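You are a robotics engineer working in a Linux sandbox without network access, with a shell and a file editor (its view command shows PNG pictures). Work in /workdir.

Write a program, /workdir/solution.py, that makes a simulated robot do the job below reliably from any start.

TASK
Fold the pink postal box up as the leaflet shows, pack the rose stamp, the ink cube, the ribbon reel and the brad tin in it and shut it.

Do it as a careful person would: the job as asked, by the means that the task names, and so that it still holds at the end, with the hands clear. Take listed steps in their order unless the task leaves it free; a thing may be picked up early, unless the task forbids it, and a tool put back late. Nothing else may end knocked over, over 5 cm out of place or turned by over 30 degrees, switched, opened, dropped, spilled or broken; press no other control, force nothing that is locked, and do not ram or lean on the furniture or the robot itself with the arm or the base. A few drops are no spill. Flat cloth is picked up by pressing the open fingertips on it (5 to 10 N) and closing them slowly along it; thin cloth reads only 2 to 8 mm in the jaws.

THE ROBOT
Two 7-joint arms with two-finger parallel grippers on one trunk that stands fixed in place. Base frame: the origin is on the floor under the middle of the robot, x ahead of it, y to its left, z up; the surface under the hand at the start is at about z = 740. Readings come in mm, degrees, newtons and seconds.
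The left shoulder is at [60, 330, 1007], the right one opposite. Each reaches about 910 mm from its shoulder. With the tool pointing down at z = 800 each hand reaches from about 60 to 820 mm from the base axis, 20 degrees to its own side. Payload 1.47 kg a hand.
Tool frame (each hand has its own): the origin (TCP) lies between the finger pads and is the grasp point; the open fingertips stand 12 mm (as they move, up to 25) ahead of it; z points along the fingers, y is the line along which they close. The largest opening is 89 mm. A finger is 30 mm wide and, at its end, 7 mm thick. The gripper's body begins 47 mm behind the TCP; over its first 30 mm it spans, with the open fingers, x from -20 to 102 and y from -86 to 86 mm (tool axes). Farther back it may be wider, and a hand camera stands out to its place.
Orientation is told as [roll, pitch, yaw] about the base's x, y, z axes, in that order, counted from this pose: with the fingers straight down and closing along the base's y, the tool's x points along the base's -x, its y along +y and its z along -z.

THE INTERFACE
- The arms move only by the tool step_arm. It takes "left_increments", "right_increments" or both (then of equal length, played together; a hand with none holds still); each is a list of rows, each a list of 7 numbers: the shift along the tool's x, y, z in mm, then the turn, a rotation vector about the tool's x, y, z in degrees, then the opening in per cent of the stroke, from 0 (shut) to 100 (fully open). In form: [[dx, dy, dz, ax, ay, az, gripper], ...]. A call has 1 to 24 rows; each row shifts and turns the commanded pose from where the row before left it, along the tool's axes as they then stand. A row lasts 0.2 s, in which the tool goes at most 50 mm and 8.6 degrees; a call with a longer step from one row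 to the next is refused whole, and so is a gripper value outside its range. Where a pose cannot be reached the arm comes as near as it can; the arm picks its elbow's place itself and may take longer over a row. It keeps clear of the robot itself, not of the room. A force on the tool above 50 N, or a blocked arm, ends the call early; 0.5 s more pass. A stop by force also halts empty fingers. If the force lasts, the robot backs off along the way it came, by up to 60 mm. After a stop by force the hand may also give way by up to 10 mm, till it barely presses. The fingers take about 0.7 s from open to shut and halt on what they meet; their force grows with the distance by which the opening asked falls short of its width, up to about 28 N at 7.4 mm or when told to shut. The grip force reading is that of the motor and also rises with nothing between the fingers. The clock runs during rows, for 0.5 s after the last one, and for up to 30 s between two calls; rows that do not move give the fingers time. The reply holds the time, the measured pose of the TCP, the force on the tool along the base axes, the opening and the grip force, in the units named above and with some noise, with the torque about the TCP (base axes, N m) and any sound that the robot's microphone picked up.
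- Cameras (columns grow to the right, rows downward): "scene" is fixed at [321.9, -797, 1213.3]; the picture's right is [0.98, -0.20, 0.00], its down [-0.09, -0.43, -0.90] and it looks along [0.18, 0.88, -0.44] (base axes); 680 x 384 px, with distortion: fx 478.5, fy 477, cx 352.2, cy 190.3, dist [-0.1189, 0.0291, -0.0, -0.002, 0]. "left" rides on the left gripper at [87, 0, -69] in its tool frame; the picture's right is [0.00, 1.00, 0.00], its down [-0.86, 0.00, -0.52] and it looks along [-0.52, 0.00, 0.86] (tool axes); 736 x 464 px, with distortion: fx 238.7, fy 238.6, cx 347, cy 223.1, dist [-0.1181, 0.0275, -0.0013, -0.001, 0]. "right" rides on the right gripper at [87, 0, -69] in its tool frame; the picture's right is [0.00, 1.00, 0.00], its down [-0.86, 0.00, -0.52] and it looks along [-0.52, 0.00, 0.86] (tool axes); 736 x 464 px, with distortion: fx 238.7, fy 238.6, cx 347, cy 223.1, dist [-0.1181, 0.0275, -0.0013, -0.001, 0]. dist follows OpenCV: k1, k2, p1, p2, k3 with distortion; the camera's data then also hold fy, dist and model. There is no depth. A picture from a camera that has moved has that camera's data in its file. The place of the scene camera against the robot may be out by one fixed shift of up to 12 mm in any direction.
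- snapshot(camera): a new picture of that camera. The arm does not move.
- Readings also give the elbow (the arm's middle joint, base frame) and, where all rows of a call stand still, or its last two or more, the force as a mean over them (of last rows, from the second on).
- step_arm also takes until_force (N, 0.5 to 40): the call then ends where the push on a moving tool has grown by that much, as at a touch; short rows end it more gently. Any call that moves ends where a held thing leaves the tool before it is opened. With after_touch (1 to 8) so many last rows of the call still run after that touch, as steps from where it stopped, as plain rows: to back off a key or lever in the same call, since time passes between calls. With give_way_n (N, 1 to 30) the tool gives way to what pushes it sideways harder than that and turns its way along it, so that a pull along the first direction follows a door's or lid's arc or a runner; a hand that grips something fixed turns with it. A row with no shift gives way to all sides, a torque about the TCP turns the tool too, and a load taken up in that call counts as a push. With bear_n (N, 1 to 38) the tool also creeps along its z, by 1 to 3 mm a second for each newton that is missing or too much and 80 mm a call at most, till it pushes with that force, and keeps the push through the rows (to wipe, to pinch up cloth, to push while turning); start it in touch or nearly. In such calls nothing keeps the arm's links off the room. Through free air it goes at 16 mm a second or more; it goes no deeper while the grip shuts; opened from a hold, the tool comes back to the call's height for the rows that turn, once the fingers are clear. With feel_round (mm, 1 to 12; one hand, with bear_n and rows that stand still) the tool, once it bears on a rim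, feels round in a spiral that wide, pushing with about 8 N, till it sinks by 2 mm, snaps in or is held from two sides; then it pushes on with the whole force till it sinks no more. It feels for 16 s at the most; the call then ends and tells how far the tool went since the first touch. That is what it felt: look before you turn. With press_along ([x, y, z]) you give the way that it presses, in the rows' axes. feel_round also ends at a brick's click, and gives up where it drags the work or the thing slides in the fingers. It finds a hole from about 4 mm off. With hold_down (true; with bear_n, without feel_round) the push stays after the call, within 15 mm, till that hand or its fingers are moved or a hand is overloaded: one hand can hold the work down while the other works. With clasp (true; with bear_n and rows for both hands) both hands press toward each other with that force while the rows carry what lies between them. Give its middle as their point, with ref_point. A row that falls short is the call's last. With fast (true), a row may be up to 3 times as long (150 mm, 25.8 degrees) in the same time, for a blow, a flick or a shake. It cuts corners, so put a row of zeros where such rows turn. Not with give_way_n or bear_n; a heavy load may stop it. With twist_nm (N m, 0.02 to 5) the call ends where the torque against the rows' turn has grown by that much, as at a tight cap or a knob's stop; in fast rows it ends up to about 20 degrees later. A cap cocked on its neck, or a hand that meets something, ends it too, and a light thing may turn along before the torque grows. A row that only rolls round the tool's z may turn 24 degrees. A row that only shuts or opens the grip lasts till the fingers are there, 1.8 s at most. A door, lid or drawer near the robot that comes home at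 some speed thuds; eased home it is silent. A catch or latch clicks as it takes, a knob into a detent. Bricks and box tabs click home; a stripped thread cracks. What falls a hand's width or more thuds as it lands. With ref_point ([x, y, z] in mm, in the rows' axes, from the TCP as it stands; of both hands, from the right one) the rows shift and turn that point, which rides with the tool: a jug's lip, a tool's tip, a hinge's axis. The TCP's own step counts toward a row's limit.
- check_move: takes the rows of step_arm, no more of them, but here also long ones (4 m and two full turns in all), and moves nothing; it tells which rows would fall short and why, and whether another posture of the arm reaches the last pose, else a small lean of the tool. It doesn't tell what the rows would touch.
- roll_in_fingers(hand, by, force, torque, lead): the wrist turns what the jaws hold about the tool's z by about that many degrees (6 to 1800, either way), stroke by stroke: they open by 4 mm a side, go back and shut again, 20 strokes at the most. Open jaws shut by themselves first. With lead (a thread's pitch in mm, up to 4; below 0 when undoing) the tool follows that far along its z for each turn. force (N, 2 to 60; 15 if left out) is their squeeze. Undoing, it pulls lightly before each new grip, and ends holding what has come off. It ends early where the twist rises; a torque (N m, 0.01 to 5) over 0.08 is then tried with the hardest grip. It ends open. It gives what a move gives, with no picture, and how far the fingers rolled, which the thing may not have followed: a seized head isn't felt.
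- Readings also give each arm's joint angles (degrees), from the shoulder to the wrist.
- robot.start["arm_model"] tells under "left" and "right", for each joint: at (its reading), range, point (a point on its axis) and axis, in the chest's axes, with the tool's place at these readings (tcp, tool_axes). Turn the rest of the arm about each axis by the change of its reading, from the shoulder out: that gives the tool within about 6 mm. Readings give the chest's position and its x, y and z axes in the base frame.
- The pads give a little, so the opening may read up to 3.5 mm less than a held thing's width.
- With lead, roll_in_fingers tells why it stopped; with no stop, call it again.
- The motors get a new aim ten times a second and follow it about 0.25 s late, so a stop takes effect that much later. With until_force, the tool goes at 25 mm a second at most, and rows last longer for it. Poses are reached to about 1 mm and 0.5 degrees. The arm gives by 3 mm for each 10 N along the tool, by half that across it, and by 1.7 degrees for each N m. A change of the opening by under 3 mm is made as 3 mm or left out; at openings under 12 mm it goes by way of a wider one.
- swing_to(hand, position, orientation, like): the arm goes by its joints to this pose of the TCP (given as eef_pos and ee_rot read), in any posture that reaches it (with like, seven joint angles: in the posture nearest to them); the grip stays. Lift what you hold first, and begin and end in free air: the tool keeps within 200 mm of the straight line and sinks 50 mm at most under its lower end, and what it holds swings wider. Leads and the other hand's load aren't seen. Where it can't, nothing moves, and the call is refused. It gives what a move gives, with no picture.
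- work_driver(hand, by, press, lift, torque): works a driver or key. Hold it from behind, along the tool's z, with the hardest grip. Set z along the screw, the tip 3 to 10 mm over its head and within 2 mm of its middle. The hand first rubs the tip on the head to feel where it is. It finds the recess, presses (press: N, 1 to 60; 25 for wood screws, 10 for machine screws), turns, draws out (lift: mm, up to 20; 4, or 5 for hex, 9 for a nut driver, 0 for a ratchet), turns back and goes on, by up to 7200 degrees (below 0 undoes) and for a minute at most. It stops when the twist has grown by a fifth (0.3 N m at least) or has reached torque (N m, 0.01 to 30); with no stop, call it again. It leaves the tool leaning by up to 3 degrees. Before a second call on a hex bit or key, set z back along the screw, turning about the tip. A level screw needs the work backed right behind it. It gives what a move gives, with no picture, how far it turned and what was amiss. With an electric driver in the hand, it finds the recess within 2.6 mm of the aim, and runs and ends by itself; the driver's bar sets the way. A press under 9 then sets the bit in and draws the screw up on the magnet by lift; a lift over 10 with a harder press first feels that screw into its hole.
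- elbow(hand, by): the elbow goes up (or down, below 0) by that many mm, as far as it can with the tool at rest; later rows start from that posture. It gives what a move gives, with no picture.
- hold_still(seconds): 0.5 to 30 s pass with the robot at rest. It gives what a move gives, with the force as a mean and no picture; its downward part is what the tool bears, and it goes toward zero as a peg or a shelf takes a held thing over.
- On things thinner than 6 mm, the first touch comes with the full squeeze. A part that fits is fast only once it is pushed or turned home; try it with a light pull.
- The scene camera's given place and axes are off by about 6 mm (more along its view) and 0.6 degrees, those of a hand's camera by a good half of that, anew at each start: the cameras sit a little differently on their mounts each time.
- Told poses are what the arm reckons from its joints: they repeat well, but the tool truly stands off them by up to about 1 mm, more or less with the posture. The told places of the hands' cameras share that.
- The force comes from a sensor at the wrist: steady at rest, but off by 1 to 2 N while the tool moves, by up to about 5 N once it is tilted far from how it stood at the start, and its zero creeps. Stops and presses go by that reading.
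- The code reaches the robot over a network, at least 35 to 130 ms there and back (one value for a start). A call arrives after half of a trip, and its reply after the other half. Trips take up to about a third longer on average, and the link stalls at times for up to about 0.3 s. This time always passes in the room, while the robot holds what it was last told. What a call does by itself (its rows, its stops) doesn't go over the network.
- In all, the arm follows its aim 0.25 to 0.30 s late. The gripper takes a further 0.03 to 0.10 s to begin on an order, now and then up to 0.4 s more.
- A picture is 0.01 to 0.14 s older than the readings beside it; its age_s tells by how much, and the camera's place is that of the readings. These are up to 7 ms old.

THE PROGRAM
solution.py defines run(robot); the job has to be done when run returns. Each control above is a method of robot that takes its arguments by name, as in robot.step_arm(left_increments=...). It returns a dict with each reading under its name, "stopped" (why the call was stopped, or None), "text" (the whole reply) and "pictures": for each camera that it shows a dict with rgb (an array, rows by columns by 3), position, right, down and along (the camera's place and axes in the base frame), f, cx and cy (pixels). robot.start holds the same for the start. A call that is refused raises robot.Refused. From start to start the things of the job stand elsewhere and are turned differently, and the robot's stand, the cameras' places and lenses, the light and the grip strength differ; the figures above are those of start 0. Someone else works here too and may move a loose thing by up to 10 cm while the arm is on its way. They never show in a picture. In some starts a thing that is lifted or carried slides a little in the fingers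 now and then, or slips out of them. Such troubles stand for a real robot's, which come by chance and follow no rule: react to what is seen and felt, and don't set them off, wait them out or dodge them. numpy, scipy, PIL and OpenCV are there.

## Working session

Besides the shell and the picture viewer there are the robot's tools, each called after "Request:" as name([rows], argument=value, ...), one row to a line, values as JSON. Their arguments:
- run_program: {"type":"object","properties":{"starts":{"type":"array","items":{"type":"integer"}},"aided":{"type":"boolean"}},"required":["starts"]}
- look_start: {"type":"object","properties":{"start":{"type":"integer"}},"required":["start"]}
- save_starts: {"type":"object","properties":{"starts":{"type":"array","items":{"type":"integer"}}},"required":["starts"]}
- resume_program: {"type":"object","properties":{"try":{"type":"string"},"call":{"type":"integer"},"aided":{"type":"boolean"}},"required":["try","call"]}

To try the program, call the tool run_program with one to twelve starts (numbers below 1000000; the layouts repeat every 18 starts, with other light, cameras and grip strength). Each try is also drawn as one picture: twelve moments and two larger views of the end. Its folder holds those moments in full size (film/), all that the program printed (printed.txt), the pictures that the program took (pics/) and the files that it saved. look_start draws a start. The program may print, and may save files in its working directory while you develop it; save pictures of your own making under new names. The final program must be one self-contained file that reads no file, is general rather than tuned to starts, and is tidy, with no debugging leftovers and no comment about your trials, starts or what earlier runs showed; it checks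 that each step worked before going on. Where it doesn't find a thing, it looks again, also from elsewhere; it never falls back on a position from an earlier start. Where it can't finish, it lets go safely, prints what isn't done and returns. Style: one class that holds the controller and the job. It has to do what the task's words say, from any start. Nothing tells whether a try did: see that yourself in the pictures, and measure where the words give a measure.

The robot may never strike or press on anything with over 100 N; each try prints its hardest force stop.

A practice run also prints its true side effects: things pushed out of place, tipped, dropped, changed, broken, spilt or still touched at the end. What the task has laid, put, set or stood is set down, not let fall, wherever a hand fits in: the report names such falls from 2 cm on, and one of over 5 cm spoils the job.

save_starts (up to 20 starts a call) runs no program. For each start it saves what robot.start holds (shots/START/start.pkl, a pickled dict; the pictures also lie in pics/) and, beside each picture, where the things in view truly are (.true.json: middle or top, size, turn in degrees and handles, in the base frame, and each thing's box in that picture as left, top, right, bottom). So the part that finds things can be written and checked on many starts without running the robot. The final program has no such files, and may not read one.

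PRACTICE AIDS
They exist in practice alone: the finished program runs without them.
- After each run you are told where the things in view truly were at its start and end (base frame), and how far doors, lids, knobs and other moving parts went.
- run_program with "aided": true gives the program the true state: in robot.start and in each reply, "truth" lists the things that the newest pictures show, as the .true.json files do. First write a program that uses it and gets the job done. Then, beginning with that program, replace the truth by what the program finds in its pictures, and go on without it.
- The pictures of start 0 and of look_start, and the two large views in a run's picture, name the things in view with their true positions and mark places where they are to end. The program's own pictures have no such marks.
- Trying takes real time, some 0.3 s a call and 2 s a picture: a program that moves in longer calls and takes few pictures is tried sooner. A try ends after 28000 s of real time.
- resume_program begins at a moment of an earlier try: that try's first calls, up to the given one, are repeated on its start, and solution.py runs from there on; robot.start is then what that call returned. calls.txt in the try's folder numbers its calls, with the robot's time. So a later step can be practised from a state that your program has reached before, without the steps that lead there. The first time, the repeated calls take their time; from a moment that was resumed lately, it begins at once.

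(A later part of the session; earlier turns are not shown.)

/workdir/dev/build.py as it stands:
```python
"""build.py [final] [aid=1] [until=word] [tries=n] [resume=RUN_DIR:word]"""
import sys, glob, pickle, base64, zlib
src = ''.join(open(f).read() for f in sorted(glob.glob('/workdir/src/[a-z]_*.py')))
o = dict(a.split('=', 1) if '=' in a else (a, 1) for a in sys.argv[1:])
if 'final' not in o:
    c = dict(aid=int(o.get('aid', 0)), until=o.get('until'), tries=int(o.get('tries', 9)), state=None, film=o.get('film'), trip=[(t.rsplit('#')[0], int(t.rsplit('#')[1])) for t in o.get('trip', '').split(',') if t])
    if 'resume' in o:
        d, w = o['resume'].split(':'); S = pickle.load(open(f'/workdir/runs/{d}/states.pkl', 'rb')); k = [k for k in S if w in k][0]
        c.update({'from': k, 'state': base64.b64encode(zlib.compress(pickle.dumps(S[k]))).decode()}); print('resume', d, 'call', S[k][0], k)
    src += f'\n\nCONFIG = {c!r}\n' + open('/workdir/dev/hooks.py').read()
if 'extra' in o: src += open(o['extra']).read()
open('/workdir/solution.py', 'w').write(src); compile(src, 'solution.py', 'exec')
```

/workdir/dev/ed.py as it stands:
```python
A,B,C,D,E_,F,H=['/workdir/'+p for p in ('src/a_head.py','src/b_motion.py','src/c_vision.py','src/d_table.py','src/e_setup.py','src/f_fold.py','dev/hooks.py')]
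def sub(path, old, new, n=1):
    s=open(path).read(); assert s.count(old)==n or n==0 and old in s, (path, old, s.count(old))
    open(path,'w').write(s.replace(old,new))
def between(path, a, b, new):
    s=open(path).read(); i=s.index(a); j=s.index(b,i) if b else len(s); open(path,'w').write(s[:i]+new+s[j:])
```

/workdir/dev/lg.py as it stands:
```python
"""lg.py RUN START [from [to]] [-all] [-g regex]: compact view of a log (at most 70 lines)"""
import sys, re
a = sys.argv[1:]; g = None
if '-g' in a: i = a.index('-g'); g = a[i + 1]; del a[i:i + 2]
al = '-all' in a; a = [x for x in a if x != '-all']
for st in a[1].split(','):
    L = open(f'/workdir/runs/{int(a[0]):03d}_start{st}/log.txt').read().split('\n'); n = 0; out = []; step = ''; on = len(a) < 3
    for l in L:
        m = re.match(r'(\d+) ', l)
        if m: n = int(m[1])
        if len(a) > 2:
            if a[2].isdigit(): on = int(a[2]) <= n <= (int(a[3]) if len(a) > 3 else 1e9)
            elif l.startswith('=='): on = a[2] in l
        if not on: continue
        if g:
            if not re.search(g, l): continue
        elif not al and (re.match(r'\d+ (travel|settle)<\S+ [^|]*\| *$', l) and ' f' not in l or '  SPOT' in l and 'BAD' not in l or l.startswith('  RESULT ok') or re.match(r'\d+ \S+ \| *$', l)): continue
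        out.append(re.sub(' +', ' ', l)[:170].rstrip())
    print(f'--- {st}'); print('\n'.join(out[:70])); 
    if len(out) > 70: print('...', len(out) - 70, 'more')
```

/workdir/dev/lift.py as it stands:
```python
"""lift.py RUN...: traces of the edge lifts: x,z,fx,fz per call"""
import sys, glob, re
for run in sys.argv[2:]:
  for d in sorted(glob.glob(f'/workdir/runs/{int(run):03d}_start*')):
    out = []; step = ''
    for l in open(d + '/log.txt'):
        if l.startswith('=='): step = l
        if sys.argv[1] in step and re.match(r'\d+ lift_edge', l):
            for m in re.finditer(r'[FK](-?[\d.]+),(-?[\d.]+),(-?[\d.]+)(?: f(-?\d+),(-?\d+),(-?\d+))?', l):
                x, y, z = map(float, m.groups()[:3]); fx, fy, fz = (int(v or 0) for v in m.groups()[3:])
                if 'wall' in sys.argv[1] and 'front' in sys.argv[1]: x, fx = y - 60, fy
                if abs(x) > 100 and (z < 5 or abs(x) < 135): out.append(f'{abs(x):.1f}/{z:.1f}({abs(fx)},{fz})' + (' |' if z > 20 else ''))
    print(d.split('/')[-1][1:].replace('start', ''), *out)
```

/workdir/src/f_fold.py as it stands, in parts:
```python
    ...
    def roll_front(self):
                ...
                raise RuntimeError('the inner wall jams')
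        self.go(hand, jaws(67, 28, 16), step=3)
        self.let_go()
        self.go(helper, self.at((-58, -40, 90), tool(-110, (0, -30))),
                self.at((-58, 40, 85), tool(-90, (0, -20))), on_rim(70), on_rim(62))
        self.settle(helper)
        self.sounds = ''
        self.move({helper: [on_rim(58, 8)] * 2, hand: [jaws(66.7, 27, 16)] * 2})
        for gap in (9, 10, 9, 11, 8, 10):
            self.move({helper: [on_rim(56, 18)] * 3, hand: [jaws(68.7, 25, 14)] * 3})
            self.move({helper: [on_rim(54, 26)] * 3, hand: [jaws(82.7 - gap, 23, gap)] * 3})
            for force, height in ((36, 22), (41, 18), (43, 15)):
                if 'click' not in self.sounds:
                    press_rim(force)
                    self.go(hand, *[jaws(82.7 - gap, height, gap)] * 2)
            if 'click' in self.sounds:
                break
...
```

```bash
cd /workdir && python3 dev/lg.py 68 46 "roll the" -g "roll_front:120|press_rim" | sed -E 's/roll_front:12/r/; s/press_rim:1168/P/; s/STOP.*/STOP/' | cut -c1-130;  python3 dev/lg.py 68 53,45,39 "roll the" -g "roll_front:120|press_rim" | sed -E 's/roll_front:12/r/; s/press_rim:1168/P/; s/STOP.*/STOP/' | cut -c1-130
```

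```text
--- 46
209 settle<r00 |
210 r02 F30.8,74.7,29.9 f-1,1,9 g18 K-59.0,75.7,57.5 f-1,-1,6 | iw135
211 r04 F30.7,75.3,28.7 f-0,1,10 g17 K-59.2,75.2,56.9 f-2,-3,17 | wt29 iw133
212 r05 F31.0,77.4,26.6 f-0,0,9 g12.8/12 K-58.9,74.5,56.0 f-1,-4,24 | wt43 iw128
213 P F30.4,79.5,22.9 f0,1,2 g9.2/28 K-59.7,71.8,54.0 f-1,-2,3 | wt66 iw114 STOP
214 P F30.5,79.8,22.9 f1,2,-0 g9.2/28 K-59.1,72.8,53.3 f-1,-5,33 |
215 r09 F30.5,79.7,22.8 f-1,4,4 g9.2/28 |
216 P K-59.3,72.6,53.3 f-1,-2,41 |
217 r09 F30.6,79.5,22.7 f-3,5,12 g9.2/28 |
218 r09 F30.6,79.4,22.6 f-5,5,18 g9.2/28 | wt69 iw111
219 r04 F29.8,76.1,23.9 f1,2,0 g16 K-58.7,74.1,53.6 f-2,-4,13 | iw103 Ffe90 @408,-1,-4,1 z743
220 r05 F30.0,76.4,24.0 f-2,-1,2 g12.4/4 K-58.5,74.4,53.3 f-1,-4,20 | iw108 bw-2
221 P F30.1,76.2,23.8 f-1,-2,2 g12.1/4 K-58.4,73.0,53.1 f1,-1,34 |
222 r09 F30.3,76.2,23.5 f-2,-2,4 g12.1/4 |
223 P K-58.4,72.9,52.9 f1,-1,40 |
224 r09 F31.1,76.1,20.4 f-1,-1,5 g12.1/4 | bw-0
225 P K-58.4,72.8,52.9 f-0,-1,43 |
226 r09 F31.6,76.3,17.8 f-0,-1,5 g12.1/3 |
227 r04 F30.9,75.9,24.5 g15 K-58.2,74.0,53.5 f0,-3,12 | bw-2
228 r05 F30.9,76.6,24.3 f0,0,4 g12.1/10 K-58.2,73.9,53.3 f-1,-5,21 |
229 P K-58.3,72.9,52.8 f0,-1,33 | bw-0
230 r09 F30.9,76.3,24.1 f-0,-1,6 g11.6/9 |
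231 P K-58.3,72.8,52.7 f1,-1,40 |
232 r09 F31.3,76.3,21.6 f-1,1,8 g11.6/6 |
233 P K-58.4,72.7,52.6 f0,1,42 |
234 r09 F31.2,76.3,18.6 f0,-0,8 g11.6/6 |
235 r04 F30.1,75.9,24.5 f0,2,-1 g15 K-58.5,74.3,53.4 f-1,-4,12 | iw105 bw-2
236 r05 F30.4,76.8,24.3 f-0,2,4 g12.4/3 K-58.3,74.2,53.0 f-2,-5,21 | iw108
237 P F30.2,76.3,24.1 f0,1,3 g12.1/3 K-58.4,72.8,52.9 f1,-2,32 | bw-0
238 r09 |
239 P K-58.4,72.7,52.7 f0,1,39 |
240 r09 F31.2,76.0,20.3 f-0,0,4 g12.1/3 |
241 P K-58.4,72.6,52.6 f0,0,42 |
242 r09 F31.4,76.0,17.4 f0,0,4 g12.1/4 |
243 r04 F30.3,75.4,24.3 g15 K-58.6,74.0,53.1 f-0,-4,12 | bw-2
244 r05 F30.7,77.4,24.7 f-0,0,3 g11.2/10 K-58.4,74.1,52.9 f-1,-5,21 | iw111 @407,-1,-6,2 z744
245 P K-58.4,72.9,52.5 f1,-1,33 | wt70
246 r09 F30.7,77.2,24.6 f-1,-0,6 g10.9/6 |
247 P F30.4,78.1,22.3 f2,-1,1 g10.9/6 K-58.6,71.0,49.6 f1,1,34 | wt94 iw86 bw-0 click, click
248 r09 F30.7,78.1,20.5 f-1,0,7 g10.9/6 |
--- 53
193 settle<r00 |
194 r02 K-58.8,76.7,59.0 f-2,-2,9 | wt24
195 r04 F31.9,74.5,28.8 f-1,-0,8 g15 K-58.7,76.0,58.1 f-2,-3,18 | wt36 iw130
196 r05 F31.9,77.7,26.0 f0,-0,6 g10.0/4 K-58.5,75.2,56.3 f-3,-4,26 | wt56 iw121 bw-2
197 P F31.4,78.7,24.1 g9.2/2 K-58.9,73.1,55.7 f-0,-2,2 | wt64 iw116 @412,39,-1,1 STOP
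198 P F31.4,78.8,24.1 f0,3,0 g9.6/2 K-58.7,73.6,54.6 f-0,-2,34 | wt69 iw111 Ffe90
199 r09 F31.4,78.7,24.0 f1,3,4 g9.6/3 | iw110
200 P K-58.7,73.3,54.3 f1,1,39 | wt71 bw-0
201 r09 F31.0,78.2,20.2 f0,3,5 g10.0/4 | iw108
202 P K-58.7,73.2,54.2 f-0,0,42 |
203 r09 F31.1,78.2,17.0 f-0,3,4 g9.6/3 K-58.8,71.9,51.6 f1,-1,39 | wt94 iw86 click, click
--- 45
222 settle<r00 | wt19
223 r02 F31.6,73.9,30.8 f-3,1,9 g18 K-57.9,75.9,57.0 f1,-1,5 |
224 r04 F31.4,74.6,29.5 f-3,1,9 g17 K-57.6,75.4,56.3 f2,-1,15 | wt26 iw134
225 r05 F31.6,76.8,27.2 f-1,-0,8 g13.5/10 K-57.7,74.7,55.4 f1,-3,24 | wt41 iw129
226 P F30.5,78.8,22.9 g9.9/2 K-57.5,72.3,53.9 f0,-2,2 | wt62 iw117 STOP
227 P K-57.9,72.7,52.4 f-1,-3,31 | wt69 iw111 Nfe90
228 r09 | iw109
229 P K-57.9,71.8,52.3 f1,1,38 | wt71
230 r09 F30.0,79.0,19.8 g9.9/2 K-58.2,69.9,49.7 f1,-2,2 | wt94 iw87 click, click STOP
231 r09 F30.1,79.0,19.8 f1,1,-2 g9.9/2 K-57.9,70.3,49.0 f-0,-1,33 |
232 r09 F30.2,79.0,19.8 f-1,3,1 g9.9/3 |
--- 39
213 settle<r00 |
214 r02 K-58.3,76.4,58.4 f-0,-0,8 | wt24
215 r04 F32.0,73.8,29.7 f-2,0,10 g16 K-58.0,75.9,57.7 f0,-2,18 | wt33 iw131
216 r05 F31.9,75.9,27.9 f-1,-1,9 g12.4/13 K-57.9,75.4,56.7 f-0,-1,25 | wt43 iw128
217 P F30.2,77.9,22.6 g10.0/2 K-58.0,73.2,55.5 f-0,-1,3 | wt62 iw117 STOP
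218 P K-58.1,73.8,53.9 f-0,-3,34 | wt69 iw110
219 r09 F30.2,78.1,22.5 f0,1,2 g10.0/3 | iw109
220 P K-58.2,73.1,53.7 f-1,-0,39 | wt71
221 r09 F30.4,77.8,19.5 f-0,1,5 g10.0/3 |
222 P K-58.2,72.9,53.6 f1,0,42 | iw107
223 r09 F29.5,78.6,15.7 g10.0/3 K-59.1,71.8,51.4 | wt94 iw86 @412,-40,6,1 click, click STOP
224 r09 K-58.6,71.6,50.3 f0,-0,37 |
225 r09 F29.9,78.2,15.5 f-3,2,2 g9.5/2 |
```

```bash
cd /workdir
cd dev && python3 - <<'E'
from ed import *
sub(F, "for gap in (9, 10, 9, 11, 8, 10):", "for gap in (9, 10, 8, 10, 9, 11) * 2:")
E
cd .. && python3 dev/build.py aid=0 tries=5 'trip=wait<fold_ear#1,press_rim#1,wait<raise_back#1,wait<fold_wing#1,wait<fold_flap#1,press:#2'
```

```text
(no output)
```

Request:
run_program(starts=[36,39], aided=true)

```text
start 36: the program ran to its end; ended at 620 s after 385 calls; force stops 0; side effects: none; picture: runs/072_start36/film.png
truly, at the start (base frame, mm): pink postal box middle [439.0, -4.0, 741.0], turned -164.0 degrees; rose stamp middle [595.0, 272.0, 750.0], turned 115.0 degrees; pink postal box inside top [440.0, -6.0, 743.0], turned -164.0 degrees; ink cube middle [636.0, 68.0, 750.0], turned -111.0 degrees; ribbon reel middle [673.0, -29.0, 750.0], turned 141.0 degrees; brad tin middle [655.0, -295.0, 750.0], turned -135.0 degrees; pink postal box inner wall middle [393.0, 154.0, 741.0], turned to -0.0 degrees (shut 90.0, open 0.0); pink postal box wall top middle [401.0, 126.0, 741.0], turned to -0.0 degrees (shut 90.0, open 0.0); pink postal box front wall middle [409.0, 99.0, 741.0], turned to -0.0 degrees (shut 90.0, open 0.0); pink postal box left front ear middle [511.0, 129.0, 741.0], turned to -0.0 degrees (shut 90.0, open 0.0); pink postal box back wall middle [469.0, -107.0, 741.0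], turned to -0.0 degrees (shut 90.0, open 0.0); pink postal box right back ear middle [366.0, -137.0, 741.0], turned to 0.0 degrees (shut 90.0, open 0.0); pink postal box lid middle [498.0, -205.0, 741.0], turned to 0.0 degrees (shut 90.0, open 0.0); pink postal box right lid wing middle [406.0, -235.0, 741.0], turned to 0.0 degrees (shut 90.0, open 0.0); pink postal box right front ear middle [306.0, 69.0, 741.0], turned to -0.0 degrees (shut 90.0, open 0.0); pink postal box left back ear middle [572.0, -77.0, 741.0], turned to 0.0 degrees (shut 90.0, open 0.0)
truly, at the end (base frame, mm): pink postal box middle [421.0, -5.0, 741.0], turned -179.0 degrees; rose stamp middle [595.0, 272.0, 750.0], turned 115.0 degrees; pink postal box inside top [421.0, -7.0, 743.0], turned -179.0 degrees; ink cube middle [636.0, 68.0, 750.0], turned -111.0 degrees; ribbon reel middle [673.0, -29.0, 750.0], turned 141.0 degrees; brad tin middle [655.0, -295.0, 750.0], turned -135.0 degrees; feed table middle [454.0, 430.0, 765.0], turned -90.0 degrees; crank middle [349.0, 465.0, 750.0], turned 0.0 degrees; pink postal box lid flap middle [426.0, -312.0, 742.0], turned to 0.0 degrees (shut 90.0, open 0.0); feed table middle [454.0, 560.0, 765.0], turned -90.0 degrees; bridge plate middle [554.0, 460.0, 755.0], turned -90.0 degrees; pink postal box right lid wing middle [328.0, -219.0, 742.0], turned to 0.0 degrees (shut 90.0, open 0.0); pink postal box lid middle [424.0, -214.0, 741.0], turned to -0.0 degrees (shut 90.0, open 0.0); thumb nut middle [339.0, 600.0, 747.0], turned -90.0 degrees; pink postal box left lid wing middle [521.0, -216.0, 742.0], turned to 0.0 degrees (shut 90.0, open 0.0); pink postal box wall top middle [419.0, 113.0, 781.0], turned to 36.0 degrees (shut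 90.0, open 0.0)
truly, parts that move: pink postal box inner wall turns from 90 (shut) to 0 (open) degrees: -0 at the start, -0 to 138.4 on the way, 78.1 at the end; pink postal box wall top turns from 90 (shut) to 0 (open) degrees: -0 at the start, -0 to 66.5 on the way, 36 at the end; pink postal box front wall turns from 90 (shut) to 0 (open) degrees: -0 at the start, -0.1 to 90.6 on the way, 45.2 at the end; pink postal box left front ear turns from 90 (shut) to 0 (open) degrees: -0 at the start, -74.7 to 153.2 on the way, 88.3 at the end; pink postal box back wall turns from 90 (shut) to 0 (open) degrees: -0 at the start, -1.3 to 0.3 on the way, 0 at the end; pink postal box right back ear turns from 90 (shut) to 0 (open) degrees: 0 at the start, -70.7 to 158.3 on the way, 90.8 at the end; pink postal box lid turns from 90 (shut) to 0 (open) degrees: 0 at the start, -0.3 to 0 on the way, -0 at the end; pink postal box right lid wing turns from 90 (shut) to 0 (open) degrees: 0 at the start, 0 to 0 on the way, 0 at the end
fold the near side wall [19-72] ['no', 'ok']
fold the far back ear [126-167] ['!test trip', 'ok']
roll the front wall in [203-377] ['!test trip', '!the inner wall jams', '!the inner wall jams', '!the inner wall jams', '!the inner wall jams']
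Stopped: could not roll the front wall in: the inner wall jams. Not done: roll the front wall in, fold the back wall, fold the far wing, fold the near wing, fold the flap, pack the rose stamp, pack the ink cube, pack the ribbon reel, pack the brad tin, shut the lid.
end 385 calls 620 s fw45 wt36 iw78 N91 Nbe91 Nfe90 F91 Fbe91 Ffe88

start 39: the program ran to its end; ended at 602 s after 338 calls; force stops 0; side effects: kit box on the floor; picture: runs/072_start39/film.png
truly, at the start (base frame, mm): pink postal box middle [470.0, -68.0, 741.0], turned 4.0 degrees; rose stamp middle [642.0, 53.0, 750.0], turned -157.0 degrees; pink postal box inside top [470.0, -66.0, 743.0], turned 4.0 degrees; ink cube middle [654.0, -149.0, 750.0], turned 173.0 degrees; ribbon reel middle [643.0, -89.0, 750.0], turned 174.0 degrees; brad tin middle [644.0, -270.0, 750.0], turned -132.0 degrees; pink postal box left lid wing middle [358.0, 137.0, 741.0], turned to 0.0 degrees (shut 90.0, open 0.0); pink postal box left back ear middle [356.0, 30.0, 741.0], turned to 0.0 degrees (shut 90.0, open 0.0); pink postal box lid middle [455.0, 141.0, 741.0], turned to 0.0 degrees (shut 90.0, open 0.0); pink postal box back wall middle [462.0, 39.0, 741.0], turned to -0.0 degrees (shut 90.0, open 0.0); pink postal box left front ear middle [372.0, -183.0, 741.0], turned to -0.0 degrees (shut 90.0, open 0.0); pink postal box inner wall middle [483.0, -232.0, 741.0], turned to 0.0 degrees (shut 90.0, open 0.0); pink postal box wall top middle [481.0, -204.0, 741.0], turned to -0.0 degrees (shut 90.0, open 0.0); pink postal box lid flap middle [447.0, 238.0, 741.0], turned to 0.0 degrees (shut 90.0, open 0.0); pink postal box front wall middle [479.0, -175.0, 741.0], turned to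 -0.0 degrees (shut 90.0, open 0.0); pink postal box left side middle [364.0, -76.0, 741.0], turned to -0.0 degrees (shut 90.0, open 0.0)
truly, at the end (base frame, mm): rose stamp middle [642.0, 53.0, 750.0], turned -157.0 degrees; ink cube middle [654.0, -149.0, 750.0], turned 173.0 degrees; ribbon reel middle [636.0, 124.0, 750.0], turned -177.0 degrees; brad tin middle [644.0, -270.0, 750.0], turned -132.0 degrees; feed table middle [454.0, 430.0, 765.0], turned -90.0 degrees; crank middle [349.0, 465.0, 750.0], turned 0.0 degrees; feed table middle [454.0, 560.0, 765.0], turned -90.0 degrees; bridge plate middle [554.0, 460.0, 755.0], turned -90.0 degrees; thumb nut middle [339.0, 600.0, 747.0], turned -90.0 degrees; thumb nut middle [339.0, 660.0, 747.0], turned -90.0 degrees; thumb nut middle [339.0, 720.0, 747.0], turned -90.0 degrees
truly, parts that move: pink postal box left lid wing turns from 90 (shut) to 0 (open) degrees: 0 at the start, 0 to 0.1 on the way, 0.1 at the end; pink postal box left back ear turns from 90 (shut) to 0 (open) degrees: 0 at the start, -70.8 to 157.7 on the way, 89.9 at the end; pink postal box lid turns from 90 (shut) to 0 (open) degrees: 0 at the start, -0.3 to 9.8 on the way, 9.8 at the end; pink postal box back wall turns from 90 (shut) to 0 (open) degrees: -0 at the start, -1.5 to 2.7 on the way, -1.2 at the end; pink postal box left front ear turns from 90 (shut) to 0 (open) degrees: -0 at the start, -70.9 to 155.2 on the way, 89.9 at the end; pink postal box inner wall turns from 90 (shut) to 0 (open) degrees: 0 at the start, 0 to 139.1 on the way, 107 at the end; pink postal box wall top turns from 90 (shut) to 0 (open) degrees: -0 at the start, -0 to 64.7 on the way, 11.8 at the end; pink postal box lid flap turns from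 90 (shut) to 0 (open) degrees: 0 at the start, 0 to 0.3 on the way, 0.3 at the end
fold the near side wall [19-73] ['no', 'ok']
fold the far back ear [139-180] ['!test trip', 'ok']
roll the front wall in [216-330] ['!test trip']
Stopped: could not roll the front wall in: the box is not seen well enough. Not done: roll the front wall in, fold the back wall, fold the far wing, fold the near wing, fold the flap, pack the rose stamp, pack the ink cube, pack the ribbon reel, pack the brad tin, shut the lid.
end 338 calls 602 s fw16 wt12 iw107 bw-1 lid10 N91 Nbe90 Nfe90 F92 Fbe92 Ffe91
```

```bash
cd /workdir && python3 dev/lift.py "near side" 72 | sed 's/| /|\n   /g' | cut -c1-220; python3 dev/lg.py 72 39 244 275 | cut -c1-150;  python3 dev/lg.py 72 36 232 285 | cut -c1-150
```

```text
72_36 142.4/-0.2(0,0) 142.4/-0.3(0,2) 141.4/-0.3(2,4) 138.7/0.8(0,0) 138.7/0.9(0,3) 137.6/1.3(3,6) 134.5/2.3(1,3) 111.9/40.3(0,0) |
   143.2/0.0(0,0) 143.4/-0.4(0,3) 142.2/-0.3(2,4) 139.1/0.1(0,0) 139.9/-0.2(0,0) 139.8/-0.2(2,4) 138.5/-0.2(4,1) 138.3/-0.2(8,5) 138.0/-0.2(10,1) 137.7/-0.3(12,4) 120.0/37.1(11,5) |
72_39 143.1/-0.1(0,0) 142.6/-0.4(0,3) 141.6/-0.5(2,3) 139.0/0.6(1,2) 139.0/0.7(1,3) 138.7/0.3(1,2) 138.1/0.9(3,6) 136.7/2.1(3,4) 114.0/39.8(0,0) |
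   143.1/0.5(0,0) 143.3/-0.4(1,3) 140.4/-0.3(0,0) 139.7/-0.3(1,2) 139.5/-0.2(3,1) 139.2/-0.4(6,2) 138.8/-0.4(9,5) 138.7/-0.5(12,3) 138.2/-0.3(12,2) 120.5/37.2(10,5) |
--- 39
244 roll_front:1200 K-59.0,76.4,61.4 | wt23
246 roll_front:1204 K-59.1,76.0,58.2 f-2,-1,6 | wt24 iw135
247 roll_front:1206 F30.9,74.4,29.5 f-1,-1,10 g15 K-59.0,75.8,57.3 f-3,-2,17 | wt34 iw131
248 roll_front:1207 F31.1,76.4,27.7 f-0,-1,10 g12.4/12 K-58.9,75.4,56.4 f-2,-2,25 | wt44 iw127 bw-2
249 press_rim:1170 F29.4,78.3,22.5 g9.2/2 K-58.4,72.9,54.7 f-1,-2,2 | wt65 iw115 STOP in row 2 (right hand): the held thing left the tool; the command
 SNAG test trip
 BACKOFF
251 withdraw<back_off:1388 K-59.9,39.6,137.2 | wt61 iw118
252 back_off:1385 F29.1,77.3,22.7 g9.2/2 |
253 grip<back_off:1387 F30.1,76.9,25.2 g54 | fw86 wt43 iw99 bw0 @412,-47,4,0
254 withdraw<back_off:1388 F53.1,77.2,112.3 g55 | fw58 wt36 iw85 bw3 Ffe89 @431,-50,6,12 z790
255 park:398 F-56.7,352.2,267.0 g53 | fw36 wt18 iw106 lid2 @370,-337,1,35 z914
 UNWIND right [31.8, -37.0, -33.7]
257 park:398 K0.9,-444.4,265.8 | bw1
258 travel<view_from:749 F48.5,148.3,272.4 g52 K75.7,-228.4,269.3 | fw30 wt16 iw108 @417,-196,90,43 z912
262 travel<view_from:749 F170.7,117.5,271.5 g52 K192.3,-181.5,268.4 | fw36 wt19 @581,-87,0,36 z921
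 SPOT 265 rose stamp [346. 588. 99.] [642.0, 53.0, 750.0] -157.0 tilt 0 BAD
 SPOT 265 ribbon reel None [636.0, 124.0, 750.0] -177.0 tilt 0 BAD
266 travel<view_from:749 F61.9,89.6,191.8 g52 K80.4,-170.2,189.9 | fw38 lid10 Nfe99 Ffe99 @470,-66,0,34 z844
270 travel<view_from:749 F106.4,313.2,273.4 g52 K156.5,-385.7,268.8 | fw36 Nfe90 Ffe91 @531,-288,0,36 z922
274 park:398 K-0.0,-445.7,265.5 |
 UNWIND left [31.8, -37.2, -33.7]
--- 36
232 roll_front:1200 F30.9,73.4,31.3 f-2,-2,8 g18 K-57.9,76.8,62.2 | wt22 iw136
234 roll_front:1204 K-58.1,76.3,57.9 f-0,0,6 |
235 roll_front:1206 F31.1,74.5,29.5 f-1,-0,10 g16 K-58.3,75.9,57.1 f-1,-1,17 | wt30 iw132
236 roll_front:1207 F31.2,76.5,27.9 f-1,-0,11 g12.8/11 K-58.0,75.5,56.4 f-1,-2,24 | wt42 iw128
237 press_rim:1170 F30.8,79.0,24.5 f-0,1,1 g9.2/28 K-58.2,73.0,54.6 f-0,-1,2 | wt66 iw113 STOP in row 2 (left hand): the held thing left the tool; the
 SNAG test trip
 BACKOFF
239 withdraw<back_off:1388 K-59.6,39.3,137.4 |
241 grip<back_off:1387 F32.1,77.2,27.5 g55 | fw85 wt43 iw97 @419,9,4,0
242 withdraw<back_off:1388 F55.3,77.5,113.8 g54 | fw52 wt36 iw80 Ffe88 @425,6,2,0
243 park:398 F-13.7,394.4,264.0 |
244 park:398 K-62.4,-403.4,265.4 |
 LOOK 252 cover 0.77 cpu 13.5 err [-0.8 1.1 0.4] N91 Nbe89(-2) Nfe91(+2) F88(-4) Fbe91(-0) Ffe90(+2) fw53(+0) wt37(+1) iw79(-0)
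 LOOK 256 cover 0.95 cpu 0.2 err [-1.1 0.5 0.3] Nfe95(+6) wt39(+3)
257 hold_floor:1007 K-0.7,-41.0,14.9 |
258 hold_floor:1009 K-0.4,-40.3,5.3 | STOP touch
259 hold_floor:1011 K-1.0,-41.4,4.1 f4,4,17 |
260 hold_floor:1011 K-1.1,-41.3,4.0 f3,3,28 |
 LOOK 264 cover 0.96 cpu 1.3 err [-1.2 4.7 0.3] Nbe86(-5) Nfe96(+7) Fbe82(-9) fw56(+5) wt37(+1) iw77(-3)
265 travel<roll_front:1189 F30.6,84.2,90.0 g89 K-1.3,-44.7,3.9 f2,2,29 |
267 lower<roll_front:1190 F30.1,83.0,35.3 g89 |
268 roll_front:1191 F31.2,43.7,63.1 g89 | fw81
269 roll_front:1192 F30.8,66.4,56.9 g42 |
270 roll_front:1195 F30.3,72.2,61.8 g52 | fw52
271 roll_front:1195 F29.8,71.9,53.4 f-4,3,10 g44 | fw50 wt39 iw83 Nfe89
272 roll_front:1195 F30.8,75.6,52.3 f-13,12,31 g35 | fw47 wt59 iw64
 SNAG the inner wall jams
 BACKOFF
273 back_off:1385 F30.9,77.5,52.0 f-2,3,4 g32 | fw45 wt48 iw75
274 grip<back_off:1387 F33.2,76.8,60.5 g78 | fw43 wt36 iw79
275 withdraw<back_off:1388 F55.4,74.5,147.7 g78 |
276 withdraw<let_go:1038 K-3.1,-104.9,83.7 | @423,3,2,0
277 park:398 F-28.2,392.6,263.7 |
278 unwind:390 F-27.5,391.5,265.7 |
 UNWIND left [31.7, -37.3, -33.7]
279 park:398 K-60.9,-407.7,266.2 |
 LOOK 287 cover 0.78 cpu 12.3 err [-1.2 1.3 0.2] N91 Nbe87(-4) Nfe96(+8) F91(-0) Fbe82(-9) Ffe90(+2) fw43(+0) wt41(+5) iw74(-5)
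```

```bash
cd /workdir; ls; wc -l src/*.py; cat src/a_head.py src/b_motion.py
```

```text
dev
pics
runs
shots
solution.py
src
start0
  142 src/a_head.py
  265 src/b_motion.py
  260 src/c_vision.py
   74 src/d_table.py
  254 src/e_setup.py
  450 src/f_fold.py
 1445 total
"""Folds the pink postal box, packs the four things in it and shuts it.

Lengths are in mm, angles in degrees, forces in N. Most moves are laid out in the box
frame: its origin is on the table under the middle of the box's floor, x points away
from the robot, y toward the front wall and z up. Where the lid lies to the robot's left,
that frame is a mirror image and the two hands swap their parts.
"""
import re
from collections import namedtuple
from contextlib import suppress
from itertools import product

import cv2
import numpy as np
from scipy import ndimage
from scipy.spatial import cKDTree
from scipy.spatial.transform import Rotation

X, Y, Z = np.eye(3)
HANDS = ('left', 'right')
SIGN = {'left': 1, 'right': -1, 'far': 1, 'near': -1, 'front': 1, 'back': -1}
TABLE = 740.0
STROKE = 88.7
TOOL_DOWN = np.diag([-1.0, 1.0, -1.0])
REST_JOINTS = [31, -37, -34, 133, -20, 80, 8]
JOINT_STIFFNESS = np.array([1700, 1100, 760, 850, 420, 600, 600]) * 1000.0

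# Where the left hand looks from: x, y, height over the table and yaw.
SURVEY = [(390, 170, 324, 0), (470, 190, 294, 90), (590, 150, 294, 180), (480, 130, 214, 180)]
WIDER_SURVEY = [(540, 350, 294, 180), (420, 380, 324, 90), (340, 190, 324, 90)]

# The room on the table that folding takes, as x and y ranges. The blank fills the first four.
WORK_ROOM = np.array([(-135, 145, -140, 140), (-124, 124, -290, 0), (-76, 76, -332, 0),
                      (-82, 82, 0, 192), (0, 50, 0, 232), (0, 172, -70, -15), (-42, 42, -460, 0)])

Pose = namedtuple('Pose', 'position axes gap')

# `height` and `part` tell how high and how large the part is that shows the thing's colour.
Thing = namedtuple('Thing', 'length width round height part radius berth')
THINGS = {
    'rose stamp': Thing(50, 36, False, 17, 1, 31, (-33, -35)),
    'ink cube': Thing(35, 35, False, 17, 1, 25, (33, -36)),
    'ribbon reel': Thing(50, 50, True, 16, .92, 25, (-33, 30)),
    'brad tin': Thing(44, 44, True, 20, .8, 22, (34, 28)),
}


def vec(*values):
    return np.array(values, float)


def unit(v):
    return v / np.linalg.norm(v, axis=-1, keepdims=True)


def cos_sin(angle):
    return np.cos(np.radians(angle)), np.sin(np.radians(angle))


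def turn(axis, angle):
    return Rotation.from_rotvec(np.multiply(axis, np.radians(angle))).as_matrix()


def wrap(angle, period=360):
    return (angle + period / 2) % period - period / 2


def sweep(start, end, step):
    """Even steps of at most `step` from `start` (left out) to `end`."""
    return np.linspace(start, end, int(np.ceil(abs(end - start) / step)) + 1)[1:]


def tool(yaw=0, lean=(0, 0)):
    """The axes of a tool that is turned by `yaw` and whose wrist then leans toward x and y."""
    return turn((-lean[1], lean[0], 0), 1) @ turn(Z, yaw) @ TOOL_DOWN


def tool_along(x, z):
    return np.stack([x, np.cross(z, x), z], 1)


def bearings(hand, axes):
    """The yaw and lean of base-frame tool axes, the yaw within the range of that wrist."""
    wrist = -axes[:, 2]
    lean = wrist[:2] / (np.hypot(*wrist[:2]) + 1e-9) * np.degrees(np.arccos(min(wrist[2], 1)))
    upright = TOOL_DOWN @ tool(0, lean).T @ axes @ TOOL_DOWN
    yaw, middle = np.degrees(np.arctan2(upright[1, 0], upright[0, 0])), 145 * SIGN[hand]
    return vec(middle + wrap(yaw - middle), *lean)


def tip_lead(gap):
    """How far the fingertips stand ahead of the TCP."""
    return np.interp(gap / STROKE, [0, .25, .5, .75, 1], [24.5, 25.3, 23.8, 19.6, 12.2])


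def hand_blocks(gap):
    """The hand as blocks in its tool frame: x range, half width along y and z range."""
    return [(-15, 15, gap / 2 + 12, -16, tip_lead(gap)), (-15, 15, gap / 2 + 21, -35, -16),
            (-20, 20, 48 + .4 * gap, -75, -35), (-35, 35, 50, -250, -45),
            (20, 102, 20, -98, -55), (-57, -35, 25, -115, -80)]


def lid_frame(back, lid=0):
    """The lid's crease, the way along the lid and its inner normal at these fold angles."""
    c, s = cos_sin(back)
    crease = vec(0, -81.5 - 51.1 * c, 1.5 + 51.1 * s)
    c, s = cos_sin(back + lid)
    return crease, vec(0, -c, s), vec(0, s, c)


def cut_pattern():
    """The blank's panels as name: (parent, point on its crease, way out, flat outline)."""
    def both(half):
        return half + [(-x, y) for x, y in half[::-1]]

    panels = {
        'floor': (None, None, None, both([(81.5, -81.5), (81.5, 81.5)])),
        'front': ('floor', (0, 81.5), Y, both([(81.5, 81.5), (81.5, 132.6)])),
        'rim': ('front', (0, 132.6), Y, both([(78.6, 132.6), (78.6, 139.4)])),
        'inner': ('rim', (0, 139.4), Y, both([(78.6, 139.4), (76.1, 188.1)])),
        'back': ('floor', (0, -81.5), -Y, both([(81.5, -132.6), (81.5, -81.5)])),
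        'lid': ('back', (0, -132.6), -Y, both([(77, -285.5), (77, -132.6)])),
        'flap': ('lid', (0, -285.5), -Y, both([(61, -328.9), (73, -285.5)])),
    }
    wall = [(81.5, -78.3), (132.5, -78.3), (132.5, 78.3), (81.5, 78.3)]
    ear = [(84, 78.3), (130.5, 78.3), (130.5, 117.5), (120.6, 137.6), (84, 137.6)]
    wing = [(77, -137.6), (77, -280), (120, -262.8), (120, -186), (114, -174),
            (107.5, -162.6), (98, -149.6), (88, -141.4)]
    for side in ('near', 'far'):
        sx = SIGN[side]
        panels[side] = ('floor', (81.5 * sx, 0), X * sx, [(x * sx, y) for x, y in wall])
        panels[f'{side} wing'] = ('lid', (77 * sx, 0), X * sx, [(x * sx, y) for x, y in wing])
        for end in ('back', 'front'):
            sy = SIGN[end]
            outline = [(x * sx, y * sy) for x, y in ear]
            panels[f'{side} {end} ear'] = (side, (0, 78.3 * sy), Y * sy, outline)
    return panels


PANELS = cut_pattern()


class BoxPacker:
    """The controller and the job."""

    def __init__(self, robot):
        self.robot = robot
        self.now = robot.start
        self.arm_model = robot.start['arm_model']
        self.told = {hand: self.pose(hand) for hand in HANDS}
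        self.tare = {hand: np.zeros(3) for hand in HANDS}
        self.sounds = ''
        self.holding = None
        self.carrying = self.way_back = None
        self.front_hand, self.back_hand = HANDS
        self.mirror = 1
        self.set_place((0, 0, 0))
        self.angles = dict.fromkeys(PANELS, 0.0)
        self.loose = []
        self.placed = False
        self.tray_place = None
        self.edges = {name: self.panel_edges(name) for name in PANELS}
        self.mounts = {hand: np.zeros(6) for hand in HANDS}
        self.whites = {}
        self.things = {}
        self.clutter = np.zeros((0, 3))
        self.table_edge = None

    # ------------------------------------------------------------------ poses and forces

    def pose(self, hand):
        turned = Rotation.from_euler('xyz', self.now[f'{hand}_ee_rot'], degrees=True).as_matrix()
        return Pose(vec(*self.now[f'{hand}_eef_pos']), turned @ TOOL_DOWN,
                    self.now[f'{hand}_grip_width'])

    def at(self, point, axes, gap=0, offset=(0, 0, 0)):
        """The pose that puts the fingertips' middle, or a point at `offset` from it in tool
        axes, at a point of the box frame."""
        tcp = point - axes @ (offset + Z * tip_lead(gap))
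        return Pose(self.to_base(tcp), self.axes @ axes * (1, self.mirror, 1), gap)

    def tip(self, hand, offset=(0, 0, 0)):
        position, axes, gap = self.pose(hand)
        return self.to_box(position + axes * (1, self.mirror, 1) @ (offset + Z * tip_lead(gap)))

    def force(self, hand):
        return (self.now[f'{hand}_wrist_force'] - self.tare[hand]) @ self.axes

    def give(self, hand, force):
        """How far the arm gives, in the base frame, under a force on its fingertips."""
        model, (position, axes, _) = self.arm_model[hand], self.pose(hand)
        frame, origin = np.transpose(self.now['chest axes']), vec(*self.now['chest position'])
        levers = []
        for axis, point, zero, angle in zip(model['axis'], model['point'], model['at'],
                                            self.now[f'{hand}_joint angles']):
            axis, point = frame @ axis, frame @ point + origin
            bend = turn(axis, angle - zero)
            frame, origin = bend @ frame, bend @ (origin - point) + point
            levers.append(np.cross(axis, position + 24 * axes[:, 2] - point))
        compliance = np.transpose(levers) / JOINT_STIFFNESS @ levers + .14 * np.eye(3)
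        return compliance @ self.axes @ force

    def loaded(self, hand, pose, force):
        """The aim that brings the hand to `pose` against this force on it."""
        return pose._replace(position=pose.position - self.give(hand, force))

    def bearing(self, hand, force):
        """The aim at which a hand that rests on something feels this force."""
        return self.loaded(hand, self.told[hand], force - self.force(hand))

    def shifted(self, hand, shift):
        return self.told[hand]._replace(position=self.told[hand].position + self.axes @ shift)

    # ------------------------------------------------------------------ moving

    @staticmethod
    def divide(start, path, step):
        """Fills in poses so that no step of the path is too long for one row."""
        poses = []
        for end in path:
            shift = end.position - start.position
            spin = Rotation.from_matrix(start.axes.T @ end.axes).as_rotvec(degrees=True)
            count = int(max(np.linalg.norm(shift) / step, np.linalg.norm(spin) / 8.2) - 1e-6) + 1
            poses += [Pose(start.position + shift * part, start.axes @ turn(spin, part), end.gap)
                      for part in np.arange(1, count + 1) / count]
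            start = end
        return poses

    @staticmethod
    def increments(start, path):
        rows = []
        for end in path:
            shift = (end.position - start.position) @ start.axes
            spin = Rotation.from_matrix(start.axes.T @ end.axes).as_rotvec(degrees=True)
            rows.append(np.r_[shift, spin, np.clip(100 * end.gap / STROKE, 0, 100)].tolist())
            start = end
        return rows

    def take(self, reply):
        self.now = reply
        self.sounds += str(reply.get('heard', ''))
        return reply['stopped']

    def sync(self, *hands):
        for hand in hands:
            self.told[hand] = self.pose(hand)._replace(gap=self.told[hand].gap)

    def move(self, paths, step=45, **options):
        """Plays a path of poses with each given hand. Returns whether a touch ended it.

        Card that slides off a finger stops a call like a dropped thing does. The paths
        then go on, and a hand that was pressing presses again.
        """
        restarts = 0
        while paths:
            paths = {hand: self.divide(self.told[hand], path, step) for hand, path in paths.items()}
            count = min(24, max(map(len, paths.values())))
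            rows = {}
            for hand, path in paths.items():
                part = (path + path[-1:] * count)[:count]
                rows[f'{hand}_increments'] = self.increments(self.told[hand], part)
            stopped = self.take(self.robot.step_arm(**rows, **options))
            self.told.update({hand: path[:count][-1] for hand, path in paths.items()})
            if not stopped:
                self.check_arrival(*paths)
                paths = {hand: path[count:] for hand, path in paths.items() if path[count:]}
                continue
            aims, restarts = dict(self.told), restarts + 1
            self.sync(*HANDS)
            touched = 'as much as was asked' in stopped
            if not touched and (self.carrying or restarts > 5 or 'left the tool' not in stopped):
                raise RuntimeError(stopped)
            for hand in set(HANDS) - set(paths):
                if np.linalg.norm(aims[hand].position - self.told[hand].position) > 2:
                    self.go(hand, aims[hand])
            if touched:
                return True
            row = int(re.search(r'row (\d+)', stopped)[1])
            paths = {hand: path[row - 1:] or path[-1:] for hand, path in paths.items()}
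        return False

    def check_arrival(self, *hands):
        for hand in hands:
            aim, pose = self.told[hand], self.pose(hand)
            miss = pose.position - aim.position - self.give(hand, self.force(hand))
            askew = np.degrees(Rotation.from_matrix(aim.axes.T @ pose.axes).magnitude())
            if np.linalg.norm(miss) > 12 or askew > 8:
                self.sync(hand)
                raise RuntimeError(f'the {hand} hand fell short of its aim')

    def go(self, hand, *path, **options):
        return self.move({hand: path}, **options)

    def wait(self, seconds):
        self.take(self.robot.hold_still(seconds=seconds))

    def grip(self, hand, gap):
        """Sets the jaws and returns the opening that they reach."""
        self.go(hand, *[self.told[hand]._replace(gap=gap)] * 3)
        return self.pose(hand).gap

    def settle(self, hand):
        """With the hand in free air, takes its measured pose and force as the new zero."""
        self.go(hand, self.told[hand])
        self.sync(hand)
        self.tare[hand] = vec(*self.now[f'{hand}_wrist_force'])

    def lower(self, hand, pose, force=4):
        """Brings a hand down to a pose with care for what may be in its way."""
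        if self.go(hand, pose, step=5, until_force=force):
            raise RuntimeError(f'something is in the way of the {hand} hand')

    # ------------------------------------------------------------------ keeping clear

    def obstacles(self, without=None):
        """The tops of all that stands on the table, as base-frame points."""
        tops = [self.clutter]
        for name, (axes, shift) in self.panel_frames().items():
            rim = self.edges[name][2]
            flat = np.concatenate([rim, *((rim[::3] - rim.mean(0)) * part + rim.mean(0)
                                          for part in (.25, .5, .75))])
            points = flat @ axes.T + shift
            tops.append(self.to_base(points[points[:, 2] > 6]))
        for name, (x, y, _) in self.things.items():
            if name != without:
                ring = np.transpose([*cos_sin(np.arange(0, 360, 15)), np.zeros(24)])
                tops += [ring * THINGS[name].radius * part + (x, y, TABLE + 24) for part in (.4, .95)]
        return np.concatenate(tops)

    @staticmethod
    def clearance(pose, tops):
        """How far the hand in this pose stays from posts that reach up to these points."""
        tops, least = tops[(abs(tops[:, :2] - pose.position[:2]) < 200).all(1)], 50
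        for x0, x1, y, z0, z1 in hand_blocks(pose.gap):
            middle, half = vec(x0 + x1, 0, z0 + z1) / 2, vec(x1 - x0, 2 * y, z1 - z0) / 2
            level = (pose.position + pose.axes @ middle)[2]
            local = (np.minimum(tops, (np.inf, np.inf, level)) - pose.position) @ pose.axes
            least = (abs(local - middle) - half).max(1).min(initial=least)
        return least

    def reaches(self, hand, pose):
        """Whether the arm's length and its wrist's turn suffice for a pose."""
        shoulder = vec(60, 330 * SIGN[hand], 0) + self.now['chest position']
        arm = pose.position - 247 * pose.axes[:, 2] - shoulder
        along = arm @ pose.axes[:, 2]
        length = np.hypot(along, np.sqrt(arm @ arm - along ** 2) - 76)
        yaw = SIGN[hand] * bearings(hand, pose.axes)[0]
        heading = SIGN[hand] * np.degrees(np.arctan2(arm[1], arm[0]))
        return length < 632 and -20 < yaw < 310 and abs(yaw - heading - 180) < 150

    def route(self, hand, goal, height):
        """The way to `goal` that crosses over as low as is safe, with the fingertips at
        `height` at least, and that turns the tool the way its wrist allows."""
        start, tops = self.told[hand], self.obstacles(self.carrying)
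        for level in np.arange(height, 290, 20) + TABLE + 24:
            ends = [np.r_[pose.position[:2], max(pose.position[2], level), bearings(hand, pose.axes)]
                    for pose in (start, goal)]
            change = ends[1] - ends[0]
            count = max(np.linalg.norm(change[:3]) / 44, np.linalg.norm(change[3:]) / 7.5)
            poses = [Pose(stage[:3], tool(stage[3], stage[4:]), goal.gap)
                     for stage in np.linspace(*ends, int(count) + 2)]
            if all(self.clearance(pose, tops) > 14 for pose in poses):
                break
        return [poses[0]._replace(gap=start.gap), *poses[1:], goal]

    def travel(self, goals, height=75):
        """Takes hands through free air to their goals, and keeps their elbows high."""
        for hand in goals:
            if self.wound_up(hand) and not self.carrying:
                self.park(hand)
        self.move({hand: self.route(hand, goal, height) for hand, goal in goals.items()})
        for hand in goals:
            if self.now[f'{hand}_elbow'][2] < TABLE + 380:
                self.take(self.robot.elbow(hand=hand, by=150))
        self.move({hand: [goal] for hand, goal in goals.items()})
        self.sync(*goals)
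        self.tare.update({hand: vec(*self.now[f'{hand}_wrist_force']) for hand in goals})

    @staticmethod
    def rest_pose(hand):
        return Pose(vec(380, 400 * SIGN[hand], TABLE + 290), tool(180), 0)

    def wound_up(self, hand):
        """Whether an arm has drifted into a posture in which its shoulder runs out of turn."""
        joints = self.now[f'{hand}_joint angles']
        return not -40 < joints[0] < 130 or abs(joints[2]) > 110

    def unwind(self, hand):
        with suppress(self.robot.Refused):
            self.take(self.robot.swing_to(hand=hand, position=self.rest_pose(hand).position.tolist(),
                                          orientation=[0, 0, 180], like=REST_JOINTS))
            self.sync(hand)

    def park(self, hand):
        """Takes a hand out of the other one's way."""
        pose = self.rest_pose(hand)
        if np.linalg.norm(self.told[hand].position - pose.position) > 10:
            self.go(hand, *self.route(hand, pose, 75))
        if abs(vec(*self.now[f'{hand}_joint angles']) - REST_JOINTS).max() > 15:
            self.unwind(hand)

    def withdraw(self, hand, distance):
        """Draws a hand back along its fingers."""
        pose = self.pose(hand)._replace(gap=self.told[hand].gap)
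        self.go(hand, *(pose._replace(position=pose.position - far * pose.axes[:, 2])
                        for far in (3, 12, distance)), step=30)
```

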